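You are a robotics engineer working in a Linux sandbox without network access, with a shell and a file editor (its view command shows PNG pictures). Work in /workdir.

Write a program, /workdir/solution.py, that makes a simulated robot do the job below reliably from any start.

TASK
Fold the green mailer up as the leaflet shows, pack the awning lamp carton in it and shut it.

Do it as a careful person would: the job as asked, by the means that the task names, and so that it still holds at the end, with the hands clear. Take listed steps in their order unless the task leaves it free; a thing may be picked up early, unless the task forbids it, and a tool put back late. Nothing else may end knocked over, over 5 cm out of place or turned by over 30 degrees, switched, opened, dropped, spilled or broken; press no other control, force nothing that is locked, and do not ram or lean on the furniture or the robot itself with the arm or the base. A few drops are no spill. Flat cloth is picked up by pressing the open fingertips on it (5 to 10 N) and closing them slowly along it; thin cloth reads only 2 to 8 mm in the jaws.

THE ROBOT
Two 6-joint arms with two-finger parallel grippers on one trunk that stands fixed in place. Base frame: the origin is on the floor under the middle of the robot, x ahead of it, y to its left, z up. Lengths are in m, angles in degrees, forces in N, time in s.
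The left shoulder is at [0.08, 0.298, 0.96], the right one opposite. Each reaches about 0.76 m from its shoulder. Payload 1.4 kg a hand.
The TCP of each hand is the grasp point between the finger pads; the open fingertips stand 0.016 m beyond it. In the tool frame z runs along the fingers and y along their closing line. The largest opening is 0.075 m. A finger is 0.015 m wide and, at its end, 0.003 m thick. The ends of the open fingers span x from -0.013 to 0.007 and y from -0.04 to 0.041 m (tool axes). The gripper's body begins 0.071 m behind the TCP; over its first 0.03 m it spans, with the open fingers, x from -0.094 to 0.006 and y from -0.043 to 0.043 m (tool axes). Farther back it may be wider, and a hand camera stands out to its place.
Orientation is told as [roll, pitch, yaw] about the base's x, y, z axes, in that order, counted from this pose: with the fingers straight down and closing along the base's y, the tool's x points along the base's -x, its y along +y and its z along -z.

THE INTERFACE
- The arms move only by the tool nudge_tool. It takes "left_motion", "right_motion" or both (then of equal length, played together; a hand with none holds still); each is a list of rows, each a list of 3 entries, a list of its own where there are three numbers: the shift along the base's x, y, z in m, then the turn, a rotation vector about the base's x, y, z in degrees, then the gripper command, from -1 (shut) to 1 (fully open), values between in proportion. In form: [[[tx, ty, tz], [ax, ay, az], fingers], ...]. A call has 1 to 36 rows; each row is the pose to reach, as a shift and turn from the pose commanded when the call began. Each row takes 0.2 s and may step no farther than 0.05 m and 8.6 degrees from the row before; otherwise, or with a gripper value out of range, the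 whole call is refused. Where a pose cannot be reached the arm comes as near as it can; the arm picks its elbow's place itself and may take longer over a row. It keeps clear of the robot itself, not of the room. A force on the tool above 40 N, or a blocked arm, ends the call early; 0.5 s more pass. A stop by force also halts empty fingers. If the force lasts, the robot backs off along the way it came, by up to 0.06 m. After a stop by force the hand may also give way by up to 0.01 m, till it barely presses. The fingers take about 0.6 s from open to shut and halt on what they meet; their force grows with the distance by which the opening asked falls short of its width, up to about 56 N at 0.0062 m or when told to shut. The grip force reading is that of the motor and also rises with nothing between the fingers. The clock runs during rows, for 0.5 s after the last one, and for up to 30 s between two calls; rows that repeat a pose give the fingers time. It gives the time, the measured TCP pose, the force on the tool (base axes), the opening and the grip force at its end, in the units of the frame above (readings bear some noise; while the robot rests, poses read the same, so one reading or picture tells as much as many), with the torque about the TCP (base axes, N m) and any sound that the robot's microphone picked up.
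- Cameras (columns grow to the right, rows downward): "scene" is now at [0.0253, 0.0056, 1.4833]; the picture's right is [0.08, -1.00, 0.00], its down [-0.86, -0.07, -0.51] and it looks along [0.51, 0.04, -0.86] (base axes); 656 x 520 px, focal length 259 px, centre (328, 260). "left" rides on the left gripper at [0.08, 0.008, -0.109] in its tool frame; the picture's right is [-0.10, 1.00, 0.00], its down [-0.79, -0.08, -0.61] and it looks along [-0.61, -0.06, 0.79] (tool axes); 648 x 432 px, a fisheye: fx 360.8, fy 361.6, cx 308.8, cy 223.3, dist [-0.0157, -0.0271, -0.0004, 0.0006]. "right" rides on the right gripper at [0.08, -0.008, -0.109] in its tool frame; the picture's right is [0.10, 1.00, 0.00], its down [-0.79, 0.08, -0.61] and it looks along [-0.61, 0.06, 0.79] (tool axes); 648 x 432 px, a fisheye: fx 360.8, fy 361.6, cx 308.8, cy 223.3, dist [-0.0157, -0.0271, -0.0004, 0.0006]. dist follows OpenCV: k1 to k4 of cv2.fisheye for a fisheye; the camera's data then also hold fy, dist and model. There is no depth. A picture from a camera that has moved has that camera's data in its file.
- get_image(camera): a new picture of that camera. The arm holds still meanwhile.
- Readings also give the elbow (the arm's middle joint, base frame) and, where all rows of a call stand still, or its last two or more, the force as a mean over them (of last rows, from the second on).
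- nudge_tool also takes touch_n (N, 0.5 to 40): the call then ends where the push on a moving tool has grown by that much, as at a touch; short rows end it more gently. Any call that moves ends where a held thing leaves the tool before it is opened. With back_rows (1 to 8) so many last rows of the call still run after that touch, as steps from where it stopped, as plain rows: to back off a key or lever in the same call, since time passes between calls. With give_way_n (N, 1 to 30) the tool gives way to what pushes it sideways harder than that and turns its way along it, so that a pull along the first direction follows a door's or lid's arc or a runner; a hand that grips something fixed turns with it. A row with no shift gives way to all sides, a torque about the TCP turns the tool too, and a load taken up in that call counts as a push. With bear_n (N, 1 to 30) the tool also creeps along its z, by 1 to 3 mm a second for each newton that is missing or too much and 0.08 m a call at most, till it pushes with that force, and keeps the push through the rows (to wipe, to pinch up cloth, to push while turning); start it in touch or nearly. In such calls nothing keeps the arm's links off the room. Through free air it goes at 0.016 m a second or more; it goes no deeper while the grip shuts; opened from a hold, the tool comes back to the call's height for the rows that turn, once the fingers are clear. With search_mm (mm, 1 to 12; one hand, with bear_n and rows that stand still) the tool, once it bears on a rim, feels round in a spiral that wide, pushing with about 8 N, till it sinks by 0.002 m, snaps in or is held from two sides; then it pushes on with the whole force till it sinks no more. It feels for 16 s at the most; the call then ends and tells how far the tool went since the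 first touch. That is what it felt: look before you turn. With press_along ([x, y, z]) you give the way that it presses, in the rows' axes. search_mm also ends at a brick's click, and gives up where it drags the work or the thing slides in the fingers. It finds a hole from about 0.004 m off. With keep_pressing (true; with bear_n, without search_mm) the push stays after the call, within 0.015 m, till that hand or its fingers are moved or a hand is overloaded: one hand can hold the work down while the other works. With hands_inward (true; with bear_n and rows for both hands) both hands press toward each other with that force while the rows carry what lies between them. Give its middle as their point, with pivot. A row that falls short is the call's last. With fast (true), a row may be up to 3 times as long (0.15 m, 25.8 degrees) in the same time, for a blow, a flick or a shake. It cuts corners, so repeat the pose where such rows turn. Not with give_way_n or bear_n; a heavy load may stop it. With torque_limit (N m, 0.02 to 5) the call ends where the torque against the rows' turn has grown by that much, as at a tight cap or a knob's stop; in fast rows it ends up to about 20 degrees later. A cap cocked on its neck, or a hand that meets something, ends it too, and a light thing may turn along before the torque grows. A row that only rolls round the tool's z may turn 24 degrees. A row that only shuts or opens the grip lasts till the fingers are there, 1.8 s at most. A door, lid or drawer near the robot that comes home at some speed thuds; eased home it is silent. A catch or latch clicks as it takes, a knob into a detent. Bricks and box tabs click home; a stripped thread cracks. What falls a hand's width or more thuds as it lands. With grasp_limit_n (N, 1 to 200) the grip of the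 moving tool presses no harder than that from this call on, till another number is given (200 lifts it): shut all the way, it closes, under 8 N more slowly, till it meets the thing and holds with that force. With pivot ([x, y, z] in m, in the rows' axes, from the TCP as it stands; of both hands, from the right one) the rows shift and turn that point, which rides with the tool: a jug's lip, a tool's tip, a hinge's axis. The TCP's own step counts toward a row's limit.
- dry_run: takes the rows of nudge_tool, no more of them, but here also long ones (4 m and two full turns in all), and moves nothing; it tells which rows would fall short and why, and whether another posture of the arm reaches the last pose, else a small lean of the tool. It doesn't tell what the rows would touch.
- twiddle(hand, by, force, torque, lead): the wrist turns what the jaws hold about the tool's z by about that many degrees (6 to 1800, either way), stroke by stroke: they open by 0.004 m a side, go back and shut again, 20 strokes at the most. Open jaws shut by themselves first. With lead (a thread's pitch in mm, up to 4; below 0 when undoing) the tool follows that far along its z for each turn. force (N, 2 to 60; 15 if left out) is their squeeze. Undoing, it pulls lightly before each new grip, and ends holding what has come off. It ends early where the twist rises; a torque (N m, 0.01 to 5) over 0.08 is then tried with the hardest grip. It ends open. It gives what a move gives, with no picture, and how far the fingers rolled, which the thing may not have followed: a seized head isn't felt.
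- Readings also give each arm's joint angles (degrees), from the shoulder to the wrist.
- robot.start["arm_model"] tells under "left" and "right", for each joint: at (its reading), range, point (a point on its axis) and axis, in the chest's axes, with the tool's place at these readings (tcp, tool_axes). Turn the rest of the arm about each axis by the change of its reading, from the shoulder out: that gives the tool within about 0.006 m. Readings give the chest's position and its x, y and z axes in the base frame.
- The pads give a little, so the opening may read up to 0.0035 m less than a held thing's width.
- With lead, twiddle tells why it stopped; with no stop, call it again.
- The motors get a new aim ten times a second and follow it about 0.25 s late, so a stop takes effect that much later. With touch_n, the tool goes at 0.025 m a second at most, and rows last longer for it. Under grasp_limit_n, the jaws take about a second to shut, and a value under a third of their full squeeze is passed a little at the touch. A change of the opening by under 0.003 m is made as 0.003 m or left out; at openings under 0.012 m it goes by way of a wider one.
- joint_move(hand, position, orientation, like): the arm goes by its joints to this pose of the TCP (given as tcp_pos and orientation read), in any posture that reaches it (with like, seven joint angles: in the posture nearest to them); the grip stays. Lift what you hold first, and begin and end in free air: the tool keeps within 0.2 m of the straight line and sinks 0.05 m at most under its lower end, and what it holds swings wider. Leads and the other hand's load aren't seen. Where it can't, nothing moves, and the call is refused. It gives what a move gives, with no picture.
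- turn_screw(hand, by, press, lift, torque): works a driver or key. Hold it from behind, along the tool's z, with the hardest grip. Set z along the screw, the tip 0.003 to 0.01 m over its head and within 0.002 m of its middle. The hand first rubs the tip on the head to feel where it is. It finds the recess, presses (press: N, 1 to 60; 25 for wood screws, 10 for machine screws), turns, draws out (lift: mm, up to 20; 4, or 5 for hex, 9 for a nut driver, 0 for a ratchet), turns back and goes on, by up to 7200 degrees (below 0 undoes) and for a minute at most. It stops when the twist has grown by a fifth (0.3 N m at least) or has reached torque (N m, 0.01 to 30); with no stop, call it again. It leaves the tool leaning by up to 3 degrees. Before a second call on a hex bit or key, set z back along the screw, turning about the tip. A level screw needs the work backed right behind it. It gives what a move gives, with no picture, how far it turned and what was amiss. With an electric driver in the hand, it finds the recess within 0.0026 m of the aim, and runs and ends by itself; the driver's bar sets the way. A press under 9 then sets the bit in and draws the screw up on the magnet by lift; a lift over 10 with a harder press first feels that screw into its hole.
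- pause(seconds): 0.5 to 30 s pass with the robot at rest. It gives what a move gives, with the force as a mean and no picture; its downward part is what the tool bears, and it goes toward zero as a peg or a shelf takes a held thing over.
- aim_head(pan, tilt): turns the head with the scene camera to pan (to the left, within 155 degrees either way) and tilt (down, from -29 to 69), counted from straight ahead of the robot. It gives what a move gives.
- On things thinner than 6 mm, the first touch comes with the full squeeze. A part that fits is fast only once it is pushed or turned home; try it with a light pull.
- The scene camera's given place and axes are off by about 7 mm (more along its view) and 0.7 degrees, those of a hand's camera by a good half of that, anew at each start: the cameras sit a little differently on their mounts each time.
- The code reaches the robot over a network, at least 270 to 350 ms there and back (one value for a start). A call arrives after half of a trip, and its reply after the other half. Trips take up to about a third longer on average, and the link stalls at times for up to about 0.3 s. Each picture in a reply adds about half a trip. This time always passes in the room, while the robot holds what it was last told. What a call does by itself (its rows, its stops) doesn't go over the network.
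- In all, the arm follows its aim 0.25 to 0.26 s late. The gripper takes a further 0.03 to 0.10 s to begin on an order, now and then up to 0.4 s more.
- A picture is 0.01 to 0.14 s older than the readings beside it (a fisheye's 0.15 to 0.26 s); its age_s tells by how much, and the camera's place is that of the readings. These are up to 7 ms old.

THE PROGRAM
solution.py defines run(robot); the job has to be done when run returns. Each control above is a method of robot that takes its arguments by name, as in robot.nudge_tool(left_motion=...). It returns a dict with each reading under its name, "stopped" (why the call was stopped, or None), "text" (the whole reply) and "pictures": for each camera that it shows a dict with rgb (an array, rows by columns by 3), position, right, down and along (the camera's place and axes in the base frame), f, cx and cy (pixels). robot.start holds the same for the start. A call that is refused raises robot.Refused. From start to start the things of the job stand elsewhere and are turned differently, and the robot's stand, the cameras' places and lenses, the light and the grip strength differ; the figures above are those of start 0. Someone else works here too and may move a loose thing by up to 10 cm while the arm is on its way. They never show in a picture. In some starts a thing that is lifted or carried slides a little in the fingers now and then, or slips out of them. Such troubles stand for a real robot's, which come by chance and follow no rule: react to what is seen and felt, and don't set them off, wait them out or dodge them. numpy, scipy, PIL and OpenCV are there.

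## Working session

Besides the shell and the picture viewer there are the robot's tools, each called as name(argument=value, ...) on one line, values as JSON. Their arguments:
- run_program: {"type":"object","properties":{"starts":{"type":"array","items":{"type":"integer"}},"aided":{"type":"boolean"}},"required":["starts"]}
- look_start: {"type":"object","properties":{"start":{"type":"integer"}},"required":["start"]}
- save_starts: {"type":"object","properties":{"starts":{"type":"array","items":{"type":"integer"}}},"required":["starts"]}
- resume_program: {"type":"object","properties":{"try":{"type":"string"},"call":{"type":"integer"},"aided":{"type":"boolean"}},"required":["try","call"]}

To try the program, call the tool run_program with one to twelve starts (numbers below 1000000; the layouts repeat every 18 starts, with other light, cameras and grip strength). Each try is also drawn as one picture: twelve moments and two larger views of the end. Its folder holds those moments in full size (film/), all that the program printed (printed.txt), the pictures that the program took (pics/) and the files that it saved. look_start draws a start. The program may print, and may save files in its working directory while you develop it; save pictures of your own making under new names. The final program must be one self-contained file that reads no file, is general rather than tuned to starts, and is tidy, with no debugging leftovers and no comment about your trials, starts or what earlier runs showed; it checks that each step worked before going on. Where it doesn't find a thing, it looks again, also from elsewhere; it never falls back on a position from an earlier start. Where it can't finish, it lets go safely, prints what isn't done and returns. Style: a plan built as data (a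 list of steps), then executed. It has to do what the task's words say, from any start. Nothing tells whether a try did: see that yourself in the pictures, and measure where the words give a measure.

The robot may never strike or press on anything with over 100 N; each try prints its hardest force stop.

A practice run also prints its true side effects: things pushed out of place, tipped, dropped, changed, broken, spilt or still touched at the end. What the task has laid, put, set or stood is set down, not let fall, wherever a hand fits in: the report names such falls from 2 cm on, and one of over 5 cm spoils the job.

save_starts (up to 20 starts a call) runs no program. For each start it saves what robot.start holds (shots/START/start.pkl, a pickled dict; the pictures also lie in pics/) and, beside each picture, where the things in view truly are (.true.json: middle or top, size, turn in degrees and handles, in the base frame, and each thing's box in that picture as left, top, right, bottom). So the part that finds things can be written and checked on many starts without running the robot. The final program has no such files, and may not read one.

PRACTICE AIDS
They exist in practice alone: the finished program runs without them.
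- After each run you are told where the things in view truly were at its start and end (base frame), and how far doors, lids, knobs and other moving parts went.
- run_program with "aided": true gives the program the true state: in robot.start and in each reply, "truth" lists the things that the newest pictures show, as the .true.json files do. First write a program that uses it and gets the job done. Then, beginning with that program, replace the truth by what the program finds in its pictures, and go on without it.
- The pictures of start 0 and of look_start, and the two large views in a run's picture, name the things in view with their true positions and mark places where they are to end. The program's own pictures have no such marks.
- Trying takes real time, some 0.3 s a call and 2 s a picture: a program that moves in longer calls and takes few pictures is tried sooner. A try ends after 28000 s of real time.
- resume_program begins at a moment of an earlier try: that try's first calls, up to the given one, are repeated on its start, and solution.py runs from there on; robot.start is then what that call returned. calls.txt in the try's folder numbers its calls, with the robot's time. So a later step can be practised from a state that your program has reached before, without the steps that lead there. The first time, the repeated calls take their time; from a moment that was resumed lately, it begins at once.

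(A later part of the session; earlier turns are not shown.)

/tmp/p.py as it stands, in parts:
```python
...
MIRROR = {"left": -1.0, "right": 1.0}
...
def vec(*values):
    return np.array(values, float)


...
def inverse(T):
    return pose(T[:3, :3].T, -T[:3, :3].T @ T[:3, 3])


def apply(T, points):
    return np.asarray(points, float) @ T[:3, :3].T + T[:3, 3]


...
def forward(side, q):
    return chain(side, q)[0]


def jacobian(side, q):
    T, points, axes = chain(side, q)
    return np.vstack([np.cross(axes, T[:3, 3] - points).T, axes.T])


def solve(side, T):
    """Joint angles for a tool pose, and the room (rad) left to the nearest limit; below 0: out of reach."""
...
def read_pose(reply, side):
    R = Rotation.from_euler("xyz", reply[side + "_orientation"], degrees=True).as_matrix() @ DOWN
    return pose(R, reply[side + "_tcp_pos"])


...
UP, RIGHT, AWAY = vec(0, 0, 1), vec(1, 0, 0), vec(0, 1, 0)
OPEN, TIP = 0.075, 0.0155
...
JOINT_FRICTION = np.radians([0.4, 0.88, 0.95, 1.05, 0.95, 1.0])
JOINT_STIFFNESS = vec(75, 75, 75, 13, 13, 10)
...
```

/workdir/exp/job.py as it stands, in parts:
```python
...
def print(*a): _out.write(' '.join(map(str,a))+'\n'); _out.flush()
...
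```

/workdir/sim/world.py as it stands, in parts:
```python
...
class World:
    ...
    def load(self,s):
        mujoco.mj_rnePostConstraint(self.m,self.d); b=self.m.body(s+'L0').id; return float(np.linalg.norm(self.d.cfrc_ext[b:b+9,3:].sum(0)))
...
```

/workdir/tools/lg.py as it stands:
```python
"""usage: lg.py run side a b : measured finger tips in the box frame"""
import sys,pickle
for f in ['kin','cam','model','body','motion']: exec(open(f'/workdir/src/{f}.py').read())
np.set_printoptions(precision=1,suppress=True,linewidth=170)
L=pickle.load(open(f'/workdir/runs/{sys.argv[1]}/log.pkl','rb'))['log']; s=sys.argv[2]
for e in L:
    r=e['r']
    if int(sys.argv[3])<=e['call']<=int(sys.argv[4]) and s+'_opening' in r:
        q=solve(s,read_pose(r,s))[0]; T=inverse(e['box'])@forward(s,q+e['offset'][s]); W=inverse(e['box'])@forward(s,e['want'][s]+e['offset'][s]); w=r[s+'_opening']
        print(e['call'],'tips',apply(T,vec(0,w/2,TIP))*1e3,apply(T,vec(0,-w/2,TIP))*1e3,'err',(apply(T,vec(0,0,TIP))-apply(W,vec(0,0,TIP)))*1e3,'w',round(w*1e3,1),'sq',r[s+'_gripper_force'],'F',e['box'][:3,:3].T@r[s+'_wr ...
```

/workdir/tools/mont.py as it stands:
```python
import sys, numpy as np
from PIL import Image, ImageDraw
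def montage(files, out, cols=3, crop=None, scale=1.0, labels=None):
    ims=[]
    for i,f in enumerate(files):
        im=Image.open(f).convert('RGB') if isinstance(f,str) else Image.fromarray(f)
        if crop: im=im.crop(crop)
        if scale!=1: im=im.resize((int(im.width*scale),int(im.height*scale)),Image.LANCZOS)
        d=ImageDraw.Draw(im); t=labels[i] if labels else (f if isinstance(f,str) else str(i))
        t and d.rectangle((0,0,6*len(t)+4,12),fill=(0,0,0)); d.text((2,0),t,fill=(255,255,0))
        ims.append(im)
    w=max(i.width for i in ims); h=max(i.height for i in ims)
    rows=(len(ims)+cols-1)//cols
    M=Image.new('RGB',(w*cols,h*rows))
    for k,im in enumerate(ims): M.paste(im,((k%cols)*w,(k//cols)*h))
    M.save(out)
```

```bash
cd /workdir && python3 tools/lg.py 022_start7 right 53 64 | cut -c1-10,56-170; python3 tools/lg.py 022_start7 right 78 88| cut -c1-10,56-150;  python3 tools/lg.py 022_start7 left 58 64| cut -c1-36,56-150; python3 tools/lg.py 022_start7 left 82 88| cut -c1-36,56-150
```

```text
54 tips [61  0.7] w 0.0 sq 40.3 F [ 0.5  0.7 10.9] {'front': 18, 'left top': 2, 'left inner': 10}
56 tips [62  0.6] w 0.0 sq 39.7 F [ 0.3 -1.  11. ] {'front': 18, 'left top': 2, 'left inner': 10}
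57 tips [62  0.6] w 0.0 sq 39.4 F [ 1.2  0.3 11.5] {'front': 18, 'left top': 2, 'left inner': 10}
59 tips [69  0.7] w 0.0 sq 39.9 F [ 1.  -0.4 10.7] {'front': 26, 'left top': 2, 'left inner': 10}
61 tips [75  0.8] w 0.0 sq 39.9 F [-0.7  1.3  7.6] {'front': 45, 'left top': 3, 'left inner': 10}
62 tips [73  0.6] w 0.0 sq 40.1 F [0.4 1.6 8.8] {'front': 34, 'left top': 3, 'left inner': 10}
63 tips [73  0.9] w 0.0 sq 40.1 F [ 1.9  1.1 10.7] {'front': 19, 'left top': 3, 'left inner': 10}
64 tips [75  0.4] w 0.0 sq 39.7 F [-0.8  1.5  8.3] {'front': 19, 'left top': 3, 'left inner': 10}
79 tips [12  0.9] w 0.0 sq 40.5 F [-1.2 -0.5 10.1] {'front': 17, 'left front ear': 89, 'left top': 3, 'le
81 tips [14  0.8] w 0.0 sq 39.8 F [-0.7  0.7 10.6] {'front': 17, 'left front ear': 89, 'left top': 3, 'le
83 tips [18  0.6] w 0.0 sq 39.5 F [ 1.4 -0.3 11.1] {'front': 17, 'left front ear': 89, 'left top': 2, 'le
85 tips [-.3  1.9  0.2] w 0.0 sq 39.8 F [ 2.2  0.2 12.3] {'front': 18, 'left front ear': 88, 'left outer'
86 tips [-.2  1.9  0.2] w 0.0 sq 39.6 F [ 2.3  1.2 12.7] {'front': 18, 'left front ear': 88, 'left outer'
88 tips [-.2  1.9  0.2] w 0.0 sq 39.7 F [ 2.8  0.8 12.1] {'front': 18, 'left front ear': 88, 'left outer'
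59 tips [  25.3 -121.8   13.8] [  25rr [ 2.4 -6.3 -2. ] w 0.0 sq 42.2 F [ 4.5 -3.1 -2.8] {'front': 26, 'left top': 2, 'left inner':
61 tips [  22.7 -107.5   30.5] [  22rr [-10.8 -28.9 -13.2] w 0.0 sq 41.7 F [ 1.5 -7.2  6. ] {'front': 45, 'left top': 3, 'left inne
62 tips [  22.4 -115.8   19.7] [  22rr [-12.3 -40.2 -18. ] w 0.0 sq 42.1 F [ 1.8 -7.1  6.3] {'front': 34, 'left top': 3, 'left inne
63 tips [  22.5 -123.5    4.3] [  22rr [-12.4 -52.3 -25.2] w 0.0 sq 42.7 F [ 2.7 -6.3  5.6] {'front': 19, 'left top': 3, 'left inne
64 tips [  24.8 -125.1    1.1] [  24rr [-11.1 -60.9 -13.7] w 0.0 sq 42.0 F [ -4.8 -12.3  35.9] {'front': 19, 'left top': 3, 'left i
83 tips [-235.7   -4.7    5. ] [-235rr [-32.8   0.4  -1.2] w 0.0 sq 42.4 F [-13.3   1.7   1.6] {'front': 17, 'left front ear': 89, 
85 tips [-165.1   -8.1   47.9] [-165rr [-11.4   1.1  -3.4] w 0.0 sq 42.1 F [-9.   3.6  2. ] {'front': 18, 'left front ear': 88, 'le
86 tips [-144.6  -10.4   50.9] [-144rr [ 9.  -1.2 -0.4] w 0.0 sq 42.2 F [-4.7  2.3 -0.2] {'front': 18, 'left front ear': 88, 'left 
88 tips [-242.6  -17.1   93.2] [-242rr [-1.5 -2.3 -5.2] w 0.0 sq 42.5 F [ 0.5 -0.2 -1.9] {'front': 18, 'left front ear': 88, 'left 
```

```bash
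cd /workdir && python3 - <<'E'
import pickle
for f in ['kin','cam','model','body','motion']: exec(open(f'/workdir/src/{f}.py').read())
np.set_printoptions(precision=1,suppress=True,linewidth=170)
L=pickle.load(open('runs/022_start7/log.pkl','rb'))['log']
for e in L:
    r=e['r']
    if e['call'] in (54,59,61,62,63,79,83,85,86) and 'right_opening' in r:
        print(e['call'],np.array(r['right_tcp_pos'])*1e3,np.array(r['left_tcp_pos'])*1e3,e['box'][:2,3]*1e3)
E
python3 -c "
import sys; sys.path.insert(0,'tools')
from mont import montage
import glob
f=sorted(glob.glob('runs/022_start7/pics/*scene.png')); print([x[-13:-10] for x in f])
montage(f[-9:-1],'out/m.png',cols=4,crop=(130,170,400,380),scale=1.2,labels=[x[-13:-10] for x in f[-9:-1]])"
```

```text
54 [430.2  93.7 762.5] [330.2 398.  908.4] [406. 167.]
59 [430.4  94.  762.4] [273.2 126.8 768.3] [407. 168.]
61 [445.9  95.6 762.3] [319.7 150.6 787.2] [441. 175.]
62 [448.6  94.8 762.1] [318.7 154.3 777.3] [448. 176.]
63 [449.6  94.5 762.3] [315.5 156.9 762.8] [452. 176.]
79 [437.9 149.9 763.4] [373.7 327.4 903.1] [449. 175.]
83 [437.4 149.6 763.2] [453.8 421.1 760.6] [449. 174.]
85 [440.5 139.4 762.9] [449.2 308.9 803.6] [451. 132.]
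86 [440.5 139.5 762.9] [446.4 289.1 806.5] [451. 132.]
['000', '006', '008', '010', '012', '027', '039', '051', '063', '071', '077', '083', '085', '090', '092', '094', '099', '103', '106', '108', '114', '116', '118', '119']
```

View /workdir/out/m.png

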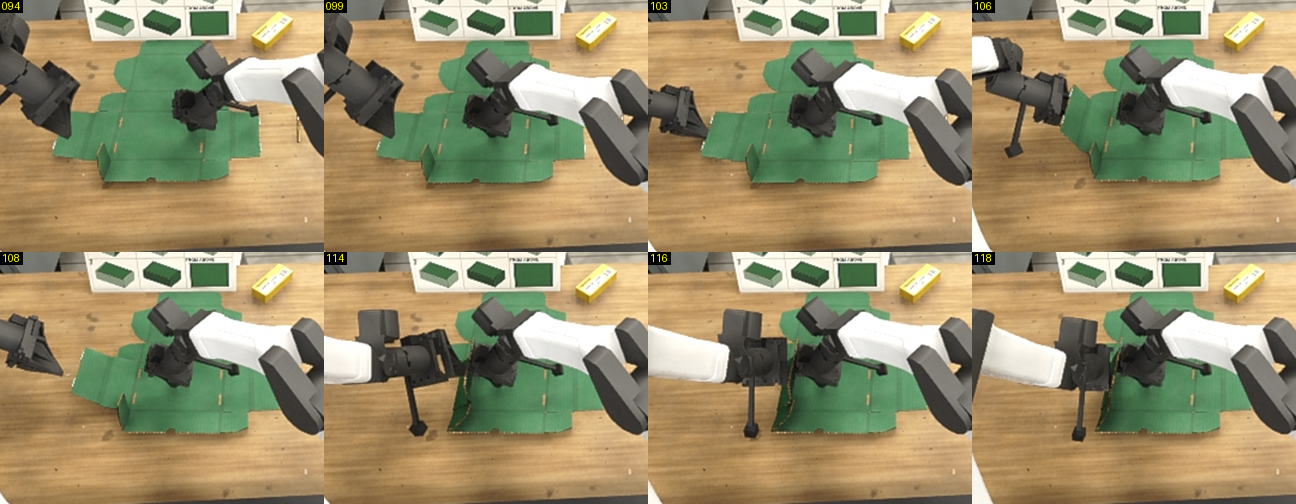

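```bash
cd /workdir && cat > tools/frc.py <<'E'
"""usage: frc.py run side calls... : force on the tip beyond joint friction (box frame), by least squares from readings"""
import sys,pickle
for f in ['kin','cam','model','body','motion']: exec(open(f'/workdir/src/{f}.py').read())
np.set_printoptions(precision=1,suppress=True,linewidth=170)
D=pickle.load(open(f'/workdir/runs/{sys.argv[1]}/log.pkl','rb')); L=D['log']; s=sys.argv[2]; last=None
for e in L:
    r=e['r']
    if s+'_opening' not in r: continue
    q=solve(s,read_pose(r,s))[0]
    if int(sys.argv[3])<=e['call']<=int(sys.argv[4]):
        A=pickle.loads(D['states'][e['call']])[s]; tau=JOINT_STIFFNESS*(A['aim']-q); mv=np.degrees(q-last); fr=JOINT_STIFFNESS*JOINT_FRICTION
        J=jacobian(s,q); T=forward(s,q); Jt=J[:3]+np.cross(J[3:].T,TIP*T[:3,2]).T
        sg=np.clip(mv/0.3,-1,1); w=1/(fr*(1.15-np.abs(sg))+0.02)
        F=np.linalg.lstsq(Jt.T*w[:,None],(tau-fr*sg)*w,rcond=None)[0]; sd=np.sqrt(np.diag(np.linalg.inv((Jt*w**2)@Jt.T)))
        print(e['call'],'push',e['box'][:3,:3].T@F,'sd',sd[[1,0,2]],'moved',mv,'box',e['box'][:2,3]*1e3,{k:round(v) for k,v in e['angles'].items() if abs(v)>20})
    last=q
E
for s in 7 25 13; do python3 tools/frc.py 022_start$s left 5 11 | cut -c1-130; done; python3 tools/frc.py 022_start7 left 59 63;python3 tools/frc.py 022_start7 right 59 63; python3 tools/frc.py 022_start7 left 72 72;  python3 tools/frc.py 022_start7 left 83 93; python3 tools/frc.py 022_start7 right 85 85
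```

```text
6 push [  1.6   5.2 -11. ] sd [0.2 0.2 0.5] moved [ -1.3  12.3 -20.4  19.2   0.5  -0.1] box [358. 191.] {}
8 push [  1.    4.9 -10. ] sd [0.2 0.2 0.4] moved [ -0.4  11.4 -22.1   9.3   0.9  -0.2] box [394. 172.] {}
10 push [ 1.2  4.9 -9.5] sd [0.2 0.2 0.4] moved [ 0.4  4.8 -9.4  4.4  0.2  1.5] box [404. 166.] {}
6 push [  2.4   5.1 -11.4] sd [0.3 0.2 0.5] moved [ -1.5  12.5 -20.7  19.6   0.2  -0.2] box [357. 191.] {}
8 push [  1.2   5.2 -10.6] sd [0.2 0.2 0.4] moved [ -0.3  11.5 -22.2   9.6   1.3  -0.2] box [378. 177.] {}
10 push [ 0.8  4.8 -9.7] sd [0.2 0.2 0.4] moved [  0.4   9.3 -18.3   7.8   0.5   2. ] box [394. 169.] {}
6 push [  0.5   5.7 -11.2] sd [0.2 0.2 0.5] moved [  4.   17.7 -29.3  21.9   3.6   6.8] box [350. 173.] {}
8 push [  0.7   5.2 -10.4] sd [0.2 0.2 0.4] moved [  2.2  11.9 -23.2  10.1   0.7   2.1] box [390. 164.] {}
10 push [ 0.7  4.8 -9.9] sd [0.2 0.2 0.4] moved [ 1.2  4.6 -9.3  4.  -0.2  0.3] box [402. 164.] {}
59 push [-2.1  0.3  9.7] sd [0.2 0.3 0.7] moved [  6.6   6.7   2.7 -15.6   5.2   7.9] box [407. 168.] {'front': 26}
61 push [  2.2  11.9 -14.9] sd [0.3 0.3 0.8] moved [18.2 -6.3  2.  -3.2 18.3 18.2] box [441. 175.] {'front': 45}
62 push [ 1.1 10.3 -8.3] sd [0.3 0.3 0.8] moved [ 2.7  2.   0.6 -1.6  4.1  2.2] box [448. 176.] {'front': 34}
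63 push [ 0.3  9.3 -6.3] sd [0.3 0.3 0.9] moved [ 2.4  3.2  0.9 -3.   4.1  1.6] box [452. 176.] {}
59 push [ -0.7   0.5 -11. ] sd [1.4 0.8 1.5] moved [-0.1  0.1 -0.1 -0.  -0.2 -0. ] box [407. 168.] {'front': 26}
61 push [ 1.7 -4.2 -6.4] sd [0.3 0.2 0.6] moved [-0.4  0.3  0.1 -3.5  1.6 -0. ] box [441. 175.] {'front': 45}
62 push [ 1.6 -4.4 -5.9] sd [1.  0.4 1.4] moved [-0.1  0.1 -0.1 -0.2  0.5 -0. ] box [448. 176.] {'front': 34}
63 push [ 1.7 -3.9 -7.2] sd [1.1 0.7 1.9] moved [-0.1 -0.1  0.1 -0.2  0.1 -0. ] box [452. 176.] {}
72 push [ 1.2 -1.2 -5.6] sd [0.2 0.2 0.5] moved [-18.7  -6.4   5.9  -8.5   2.3 -20.2] box [453. 176.] {'left front ear': 166}
83 push [ 8.6  2.6 -1.2] sd [0.2 0.2 0.3] moved [ -2.1  -4.   19.  -21.6  -1.1  -3.6] box [449. 174.] {'left front ear': 89}
85 push [ 5.5  0.4 -0.6] sd [0.2 0.2 0.4] moved [-12.6 -14.5  18.9 -10.9   3.3 -15.4] box [451. 132.] {'left front ear': 88, 'left outer': 38}
86 push [1.7 0.7 2.2] sd [0.2 0.5 0.5] moved [-2.2 -0.2  0.7  0.2  1.6 -0.8] box [451. 132.] {'left front ear': 88, 'left outer': 56}
88 push [-0.6  0.7  3.7] sd [0.2 0.2 0.3] moved [ 12.1   5.3 -20.3  24.6  -2.1  15.4] box [451. 132.] {'left front ear': 88, 'left outer': 25}
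90 push [ 1.2  1.6 -2.4] sd [0.2 0.3 0.3] moved [ 11.4  -4.4  26.5 -35.6  22.2  -8.9] box [451. 132.] {'left front ear': 88, 'left outer': 25}
92 push [ 3.6 -0.6 -3.5] sd [0.3 0.4 0.5] moved [-35.1 -28.   37.7 -46.9 -34.7 -34. ] box [451. 132.] {'left front ear': 140, 'left outer': 134, 'left inner': -26}
93 push [ 5.9  0.2 -4.3] sd [1.3 1.9 2.6] moved [-0.1 -0.   0.1 -0.  -0.1  0. ] box [451. 132.] {'left front ear': 140, 'left outer': 134, 'left inner': -26}
85 push [ -6.2   1.  -13.7] sd [0.3 0.2 0.4] moved [-0.7 -0.4  0.3  1.4  0.6 -0.1] box [451. 132.] {'left front ear': 88, 'left outer': 38}
```

```bash
cd /workdir && cat > tools/frc.py <<'E'
"""usage: frc.py tag runs... : force on the tip beyond joint friction (box frame) at the calls before a tag"""
import sys,pickle,re
for f in ['kin','cam','model','body','motion']: exec(open(f'/workdir/src/{f}.py').read())
np.set_printoptions(precision=1,suppress=True,linewidth=170)
for run in sys.argv[2:]:
    D=pickle.load(open(f'{run}/log.pkl','rb')); L={e['call']:e for e in D['log']}; s=None
    for line in open(f'{run}/log.txt'):
        if line.startswith('=='): step=line.split(); s=step[3] if len(step)>3 else 'left'
        m=re.match(r'\[(\d+)\] '+sys.argv[1],line)
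        if not m: continue
        c=int(m[1])
        while s+'_opening' not in L[c]['r']: c-=1
        e=L[c]; r=e['r']; q=solve(s,read_pose(r,s))[0]
        A=pickle.loads(D['states'][c])[s]; tau=JOINT_STIFFNESS*(A['aim']-q); fr=JOINT_STIFFNESS*JOINT_FRICTION
        J=jacobian(s,q); T=forward(s,q); Jt=J[:3]+np.cross(J[3:].T,TIP*T[:3,2]).T
        sg=A['lead']; w=1/(fr*(1.2-np.abs(sg))+0.02); R=e['box'][:3,:3].T
        F=np.linalg.lstsq(Jt.T*w[:,None],(tau-fr*sg)*w,rcond=None)[0]; res=np.abs((Jt.T@F-tau+fr*sg)/fr).max()
        tip=apply(inverse(e['box'])@forward(s,q+e['offset'][s]),vec(0,0,TIP))
        print(run[5:],' '.join(step[2:]),'F',R@F,'ff',R@A['push'],'res',round(res,1),'tip',(tip*1e3).round(),{k[-9:]:round(v) for k,v in e['angles'].items() if abs(v)>45})
E
python3 tools/frc.py swept runs/019* runs/018* runs/022* 2>&1 | cut -c1-175 | head -30
```

```text
019_start0 sweep left left back ear F [ 0.5 -0.1 -1.4] ff [ 0.3  0.  -1.9] res 0.9 tip [-65.  89.  10.] {' back ear': 172}
019_start13 sweep left left back ear F [ 0.6  0.3 -1.3] ff [ 0.3 -0.  -1.9] res 0.2 tip [-66.  91.  10.] {' back ear': 172}
019_start13 sweep right right back ear F [-0.1  0.  -1.8] ff [-0.3 -0.  -1.9] res 0.8 tip [65. 90. 12.] {' back ear': 172}
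019_start4 sweep left left back ear F [ 1.5  1.7 -2.4] ff [ 0.3  0.  -1.9] res 0.4 tip [-68.  87.  10.] {' back ear': 172}
019_start7 sweep left left back ear F [ 0.5  0.5 -1.1] ff [ 0.3  0.  -1.9] res 0.1 tip [-66.  90.   9.] {' back ear': 172}
019_start7 sweep right right back ear F [ 0.2 -0.1 -1.9] ff [-0.3 -0.  -1.9] res 0.6 tip [63. 91. 13.] {' back ear': 167}
Traceback (most recent call last):
  File "/workdir/tools/frc.py", line 14, in <module>
    A=pickle.loads(D['states'][c])[s]; tau=JOINT_STIFFNESS*(A['aim']-q); fr=JOINT_STIFFNESS*JOINT_FRICTION
                                                            ~^^^^^^^
KeyError: 'aim'
```

```bash
cd /workdir && python3 tools/frc.py "\(swept\|x\)" runs/022_start7 2>&1 | head -0; python3 tools/frc.py "(swept|stage|started|over|half)" runs/022_start7 runs/022_start13 2>&1 | cut -c1-175 | head -30;  python3 tools/frc.py "(stands)" runs/019_start* 2>&1 | cut -c1-175 | head; sed -n '/== 12/,$p' runs/022_start7/log.txt | cut -c1-150
```

```text
022_start7 staged left F [-0.7  3.6  0.5] ff [-0.   1.3  1.6] res 0.2 tip [  25. -122.   14.] {}
022_start7 staged left F [ 0.9  9.3 -6. ] ff [-0.5  4.1 -2.5] res 0.7 tip [  23. -107.   30.] {}
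022_start7 staged left F [ 1.1 10.3 -8.3] ff [-0.5  3.7 -3.8] res 1.1 tip [  22. -116.   20.] {}
022_start7 staged left F [ 0.3  9.4 -6.3] ff [-0.5  2.9 -4.9] res 1.0 tip [  23. -124.    4.] {}
022_start7 staged left F [  7.5  15.9 -31.4] ff [-0.2  1.1 -6.3] res 1.1 tip [  25. -125.    1.] {}
022_start7 staged left F [  7.5  15.9 -31.4] ff [-0.2  1.1 -6.3] res 1.1 tip [  25. -125.    1.] {}
022_start7 sweep left left front ear F [ 2.2  1.4 -2.5] ff [0.1 0.1 0.3] res 0.8 tip [-177. -108.    8.] {}
022_start7 sweep left left front ear F [ 0.3 -0.9 -0.8] ff [ 0.4 -0.7 -1.7] res 0.8 tip [-65. -95.  25.] {'front ear': 166}
022_start7 sweep left left outer F [ 8.1  1.9 -2.4] ff [ 0.2 -0.   0.4] res 1.1 tip [-236.   -5.    5.] {'front ear': 89}
022_start7 sweep left left outer F [ 2.  -1.   1.9] ff [ 5.1  0.  -0.2] res 0.9 tip [-145.  -10.   51.] {'front ear': 88, 'eft outer': 56}
022_start7 roll left F [ 5.9  1.2 -4. ] ff [ 4.1  0.  -1.7] res 0.7 tip [-89.  -8.  67.] {'front ear': 140, 'eft outer': 134}
022_start7 roll left F [ 3.7  2.  -6.3] ff [ 0.3 -0.  -1.9] res 1.1 tip [-100.   -5.   45.] {'front ear': 137, 'eft outer': 131}
022_start13 staged left F [0.1 3.8 0.7] ff [-0.   1.1  1.6] res 0.7 tip [  18. -123.    8.] {}
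022_start13 staged left F [ 1.2 10.  -4.8] ff [-0.6  4.  -2.6] res 0.5 tip [  18. -118.   22.] {}
022_start13 staged left F [ 1.4 10.9 -6.8] ff [-0.6  3.6 -3.8] res 0.8 tip [  17. -122.   11.] {}
022_start13 staged left F [  2.7  14.8 -17.1] ff [-0.5  2.9 -5. ] res 0.9 tip [  18. -124.    3.] {}
019_start13 raise_back left F [ 2.8  4.5 -5.4] ff [0. 0. 0.] res 0.4 tip [-125.   53.   42.] {'back': 69, ' back ear': 93}
019_start13 raise_back left F [ 2.7  6.2 -8.2] ff [0. 0. 0.] res 1.0 tip [-125.   38.   30.] {'back': 92, ' back ear': 93}
019_start7 raise_back left F [ 0.3  4.8 -6.3] ff [0. 0. 0.] res 0.3 tip [-105.   60.   52.] {'back': 56, ' back ear': 90}
019_start7 raise_back left F [ 0.3  8.1 -9.5] ff [0. 0. 0.] res 0.2 tip [-104.   38.   39.] {'back': 85, ' back ear': 90}
== 12 roll left 
   option 7 of 8 0.01
   look left 97 0.68 [-1.2  0.9 -1.7  1.8 -2.   4. ] moved [-0.4 -0.5 -0.7]
   settle 7.6 mm 2.3 + 2.2 N
[94] over 202s @451,132,-94 l[-89,-8,67]w58 r[-13,-7,4]w0 LFE=140 LO=134 LT=-12 LI=-26
[96] half 205s @451,132,-94 l[-100,-5,45]w45 r[-12,-7,4]w0 LFE=137 LO=131 LI=-23
[98] squeezed 210s @451,132,-93 l[-104,-4,24]w0 r[-13,-7,4]w0 LFE=124 LO=120 LT=-1 LI=-10
[99] FAILED roll 210s @451,132,-93 l[-104,-4,24]w0 r[-13,-7,4]w0 
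real 683
```

```bash
cd /workdir
cat > tools/pr.py <<'E'
import sys,pickle,re
for f in ['kin','cam','model','body','motion']: exec(open(f'/workdir/src/{f}.py').read())
for run in sys.argv[1:]:
    D=pickle.load(open(f'{run}/log.pkl','rb')); L={e['call']:e for e in D['log']}; o=''
    for line in open(f'{run}/log.txt'):
        if line.startswith('=='): step=line.split(); s=step[3]; name=' '.join(step[4:])
        m=re.match(r'\[(\d+)\] (landed|narrowed|caught|tilted)',line)
        if not m: continue
        c=int(m[1])
        while s+'_opening' not in L[c]['r']: c-=1
        e=L[c]; r=e['r']; q=solve(s,read_pose(r,s))[0]; T=inverse(e['box'])@forward(s,q+e['offset'][s]); w=r[s+'_opening']
        out=-AWAY if name=='front' else MIRROR[name.split()[0]]*RIGHT; y=T[:3,1]*np.sign(T[:3,1]@out); a=e['angles']; ang=a[name]+(a[name.replace('inner','top')] if 'inner' in name else 0)
        tip=apply(T,vec(0,0,TIP)); i,u=tip-y*w/2,tip+y*w/2
        o+=f"|{m[2][0]} tilt{np.degrees(np.arcsin(y[2])):5.1f} p{ang:4.0f} w{w*1e3:3.0f} sq{r[s+'_gripper_force']:4.1f} in{i@out*1e3:4.0f},{i[2]*1e3:2.0f} "
        if m[2]=='tilted': print(run[-2:],name[-5:],o); o=''
E
python3 tools/pr.py runs/022*
```

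```text
13 inner |l tilt -2.7 p   0 w 75 sq 0.0 in 173, 2 |c tilt  4.6 p   8 w 64 sq 5.8 in 171, 2 |t tilt 36.6 p  42 w 63 sq 3.7 in 166, 1 
13 front |l tilt -2.5 p   0 w 75 sq 0.0 in  64, 3 |c tilt  5.3 p   7 w 60 sq10.0 in  66, 2 |t tilt 38.1 p  40 w 60 sq 4.6 in  65, 0 
25 inner |l tilt -2.8 p   0 w 75 sq 0.1 in 172, 3 |c tilt  4.6 p   8 w 64 sq 4.6 in 173, 2 |t tilt 36.2 p   4 w 46 sq 0.0 in 174, 0 
25 inner |l tilt -3.7 p   4 w 75 sq 0.0 in 174, 4 |c tilt  4.3 p  11 w 55 sq 9.5 in 183, 3 |t tilt 37.3 p  45 w 55 sq10.1 in 176, 3 
25 front |l tilt -2.8 p   0 w 75 sq 0.1 in  63, 2 |c tilt  5.3 p   7 w 61 sq 5.8 in  66, 0 |t tilt 35.6 p   0 w 19 sq 0.0 in  70,-2 
25 front |l tilt -4.3 p   0 w 74 sq 0.0 in  63, 4 |c tilt  4.5 p   7 w 54 sq10.0 in  74, 1 |t tilt 36.0 p   0 w 21 sq 0.2 in  76,-1 
25 front |l tilt -2.1 p   0 w 75 sq 0.0 in  62, 1 |c tilt 15.9 p   0 w 37 sq 0.0 in  65, 0 |t tilt 33.9 p   0 w  0 sq 9.6 in  68,-2 
t7 inner |l tilt -2.7 p   0 w 75 sq 0.1 in 171, 2 |c tilt  4.1 p   7 w 66 sq 8.2 in 170, 2 |t tilt 35.9 p   1 w 54 sq 0.1 in 169, 0 
t7 inner |l tilt -4.5 p   2 w 74 sq 0.1 in 173, 5 |c tilt  4.4 p   8 w 51 sq 6.5 in 185, 4 |t tilt 37.7 p  41 w 51 sq 5.7 in 178, 6 
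t7 front |l tilt -2.8 p   0 w 75 sq 0.1 in  65, 1 |c tilt  5.2 p   8 w 62 sq 6.3 in  65, 0 |t tilt 35.9 p   5 w 26 sq 0.1 in  68,-2 
t7 front |l tilt -4.4 p   5 w 74 sq 0.0 in  64, 3 |c tilt  4.5 p  14 w 52 sq 6.2 in  74, 2 |t tilt 37.3 p  46 w 52 sq 5.4 in  71, 1 
```

```bash
cd /workdir && cat src/kin.py src/body.py | grep -v '^$' | head -150
```

```text
import time
import cv2
import numpy as np
from scipy import ndimage
from scipy.optimize import least_squares
from scipy.spatial.transform import Rotation
SIDES = ("left", "right")
MIRROR = {"left": -1.0, "right": 1.0}
DOWN = np.diag([-1.0, 1.0, -1.0])
WRIST_TO_TCP = np.array([0.044, 0.0, 0.1663])
UPPER_ARM, FOREARM, FOREARM_BEND, WRIST_LINK = 0.264, np.hypot(0.245, 0.06), np.arctan2(0.06, 0.245), 0.074
JOINT_LOW = np.radians([-148, -88, -88, -178, -88, -118])
JOINT_HIGH = np.radians([148, 118, 85, -2, 88, 118])
def vec(*values):
    return np.array(values, float)
def unit(v):
    return np.asarray(v, float) / np.linalg.norm(v)
def rx(a):
    c, s = np.cos(a), np.sin(a)
    return np.array([[1, 0, 0], [0, c, -s], [0, s, c]])
def ry(a):
    c, s = np.cos(a), np.sin(a)
    return np.array([[c, 0, s], [0, 1, 0], [-s, 0, c]])
def rz(a):
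    c, s = np.cos(a), np.sin(a)
    return np.array([[c, -s, 0], [s, c, 0], [0, 0, 1]])
def turn(rotvec):
    return cv2.Rodrigues(np.asarray(rotvec, float))[0]
def rotvec(R):
    return Rotation.from_matrix(R).as_rotvec()
def pose(R=np.eye(3), p=(0, 0, 0)):
    T = np.eye(4)
    T[:3, :3], T[:3, 3] = R, p
    return T
def inverse(T):
    return pose(T[:3, :3].T, -T[:3, :3].T @ T[:3, 3])
def apply(T, points):
    return np.asarray(points, float) @ T[:3, :3].T + T[:3, 3]
def blend(A, B, t):
    return pose(turn(t * rotvec(B[:3, :3] @ A[:3, :3].T)) @ A[:3, :3], (1 - t) * A[:3, 3] + t * B[:3, 3])
def gap(A, B):
    """Distance and angle between two poses."""
    return np.linalg.norm(A[:3, 3] - B[:3, 3]), np.linalg.norm(rotvec(B[:3, :3] @ A[:3, :3].T))
def arm_base(side):
    return vec(0.06, -0.3 * MIRROR[side], 0.96)
def chain(side, q):
    """Tool pose, and a point on and the direction of each joint's axis."""
    R0 = rz(q[0])
    R1, R2, R3 = R0 @ ry(q[1]), R0 @ ry(q[1] + q[2]), R0 @ ry(q[1] + q[2] + q[3])
    R4 = R3 @ rx(-q[4])
    R5 = R4 @ rz(-q[5]) @ DOWN
    shoulder = arm_base(side) + 0.02 * R0[:, 0]
    elbow = shoulder + UPPER_ARM * R1[:, 2]
    wrist = elbow + R2 @ vec(0.245, 0, 0.06)
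    centre = wrist - WRIST_LINK * R3[:, 2]
    points = np.array([arm_base(side), shoulder, elbow, wrist, centre, centre])
    axes = np.array([R0[:, 2], R0[:, 1], R0[:, 1], R0[:, 1], -R3[:, 0], -R4[:, 2]])
    return pose(R5, centre + R5 @ WRIST_TO_TCP), points, axes
def forward(side, q):
    return chain(side, q)[0]
def jacobian(side, q):
    T, points, axes = chain(side, q)
    return np.vstack([np.cross(axes, T[:3, 3] - points).T, axes.T])
def solve(side, T):
    """Joint angles for a tool pose, and the room (rad) left to the nearest limit; below 0: out of reach."""
    centre = T[:3, 3] - T[:3, :3] @ WRIST_TO_TCP - arm_base(side)
    yaw = np.arctan2(centre[1], centre[0])
    M = rz(-yaw) @ T[:3, :3] @ DOWN
    pitch = np.arctan2(M[0, 2], M[2, 2])
    swing = np.arcsin(np.clip(M[1, 2], -1, 1))
    roll = -np.arctan2(M[1, 0], M[1, 1])
    r = np.hypot(centre[0], centre[1]) - 0.02 + WRIST_LINK * np.sin(pitch)
    h = centre[2] + WRIST_LINK * np.cos(pitch)
    c = (r * r + h * h - UPPER_ARM ** 2 - FOREARM ** 2) / (2 * UPPER_ARM * FOREARM)
    bend = np.arccos(np.clip(c, -1, 1))
    shoulder = np.arctan2(r, h) - np.arctan2(FOREARM * np.sin(bend), UPPER_ARM + FOREARM * np.cos(bend))
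    elbow = bend - np.pi / 2 + FOREARM_BEND
    q = vec(yaw, shoulder, elbow, pitch - shoulder - elbow, swing, roll)
    room = min((q - JOINT_LOW).min(), (JOINT_HIGH - q).min(), bend - 0.25 if c < 1 else 0.75 - c)
    return q, room
def read_pose(reply, side):
    R = Rotation.from_euler("xyz", reply[side + "_orientation"], degrees=True).as_matrix() @ DOWN
    return pose(R, reply[side + "_tcp_pos"])
def read_joints(reply, side):
    a, s = np.radians(reply[side + "_joint angles"]), MIRROR[side]
    return vec(s * a[0], a[1], a[3] - np.pi / 2, a[4] - np.pi / 2, s * (a[5] - np.pi / 2), s * a[6])
def aim(pointing, back):
    """Tool axes: z along `pointing`, x (the camera's side) as near to `back` as can be."""
    z = unit(pointing)
    x = unit(np.asarray(back, float) - np.dot(back, z) * z)
    return np.column_stack([x, np.cross(z, x), z])
# An arm as balls: (frame, centre, radius). Frames: finger (y from the pad's face), tool, wrist link, forearm.
BALLS = [("finger", (0, 0.001, 0.012), 0.007), ("finger", (-0.002, 0.003, -0.009), 0.011),
         ("finger", (-0.034, 0.012, -0.036), 0.012), ("finger", (-0.087, 0.017, -0.062), 0.012),
         ("finger", (0, 0.016, -0.053), 0.012), ("finger", (-0.06, 0.014, -0.05), 0.012),
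         ("finger", (-0.016, 0.007, -0.02), 0.01), ("tool", (-0.003, 0.036, -0.075), 0.012),
         ("tool", (-0.003, -0.036, -0.075), 0.012), ("tool", (-0.085, 0.036, -0.08), 0.012),
         ("tool", (-0.085, -0.036, -0.08), 0.012), ("tool", (-0.044, 0, -0.112), 0.033),
         ("tool", (-0.044, 0, -0.168), 0.036), ("tool", (-0.09, 0, -0.102), 0.016), ("tool", (0.012, 0, -0.116), 0.013),
         ("tool", (0.05, 0, -0.116), 0.013), ("tool", (0.089, 0, -0.12), 0.021), ("wrist", (0.074, 0, 0), 0.036),
         ("wrist", (0.071, 0, 0.025), 0.034), ("wrist", (0.005, 0, 0.072), 0.053), ("forearm", (-0.06, 0, -0.023), 0.035),
         ("forearm", (-0.13, 0, -0.035), 0.038), ("forearm", (-0.2, 0, -0.05), 0.04)]
PLATFORM = vec(-0.3, -0.436, 0.784), vec(0.158, 0.436, 0.865)
BALL_FRAME = np.array([{"wrist": 1, "forearm": 2}.get(f, 0) for f, _, _ in BALLS] + [0] * 7)
BALL_CENTRE = np.array([c for _, c, _ in BALLS] + [vec(*c) * (1, -1, 1) for _, c, _ in BALLS[:7]])
BALL_RADIUS = np.array([r for _, _, r in BALLS + BALLS[:7]])
BALL_SPREAD = np.outer([0.5] * 7 + [0] * (len(BALLS) - 7) + [-0.5] * 7, vec(0, 1, 0))
WORKING = np.where(BALL_SPREAD[:, 1] == 0, 0, np.where(BALL_CENTRE[:, 2] < -0.03, 0.006, 1))
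def balls(side, q, opening):
    T, points, _ = chain(side, q)
    frames = np.array([T, pose(rz(q[0]) @ ry(q[1:4].sum()), points[4]), pose(rz(q[0]) @ ry(q[1:3].sum()), points[3])])
    F = frames[BALL_FRAME]
    return np.einsum("nij,nj->ni", F[:, :3, :3], BALL_CENTRE + opening * BALL_SPREAD) + F[:, :3, 3]
def body_clearance(side, centres):
    """Room between an arm's balls and the robot's platform and that arm's own foot."""
    outside = np.maximum(PLATFORM[0] - centres, centres - PLATFORM[1])
    platform = np.linalg.norm(np.maximum(outside, 0), axis=1) + np.minimum(outside.max(1), 0)
    foot = np.linalg.norm(centres[:, :2] - arm_base(side)[:2], axis=1) - 0.08 + 9 * (centres[:, 2] > 1.03)
    return (np.minimum(platform, foot) - BALL_RADIUS).min()
def arm_clearance(a, b):
    return (np.linalg.norm(a[:, None] - b, axis=2) - BALL_RADIUS[:, None] - BALL_RADIUS).min()
```

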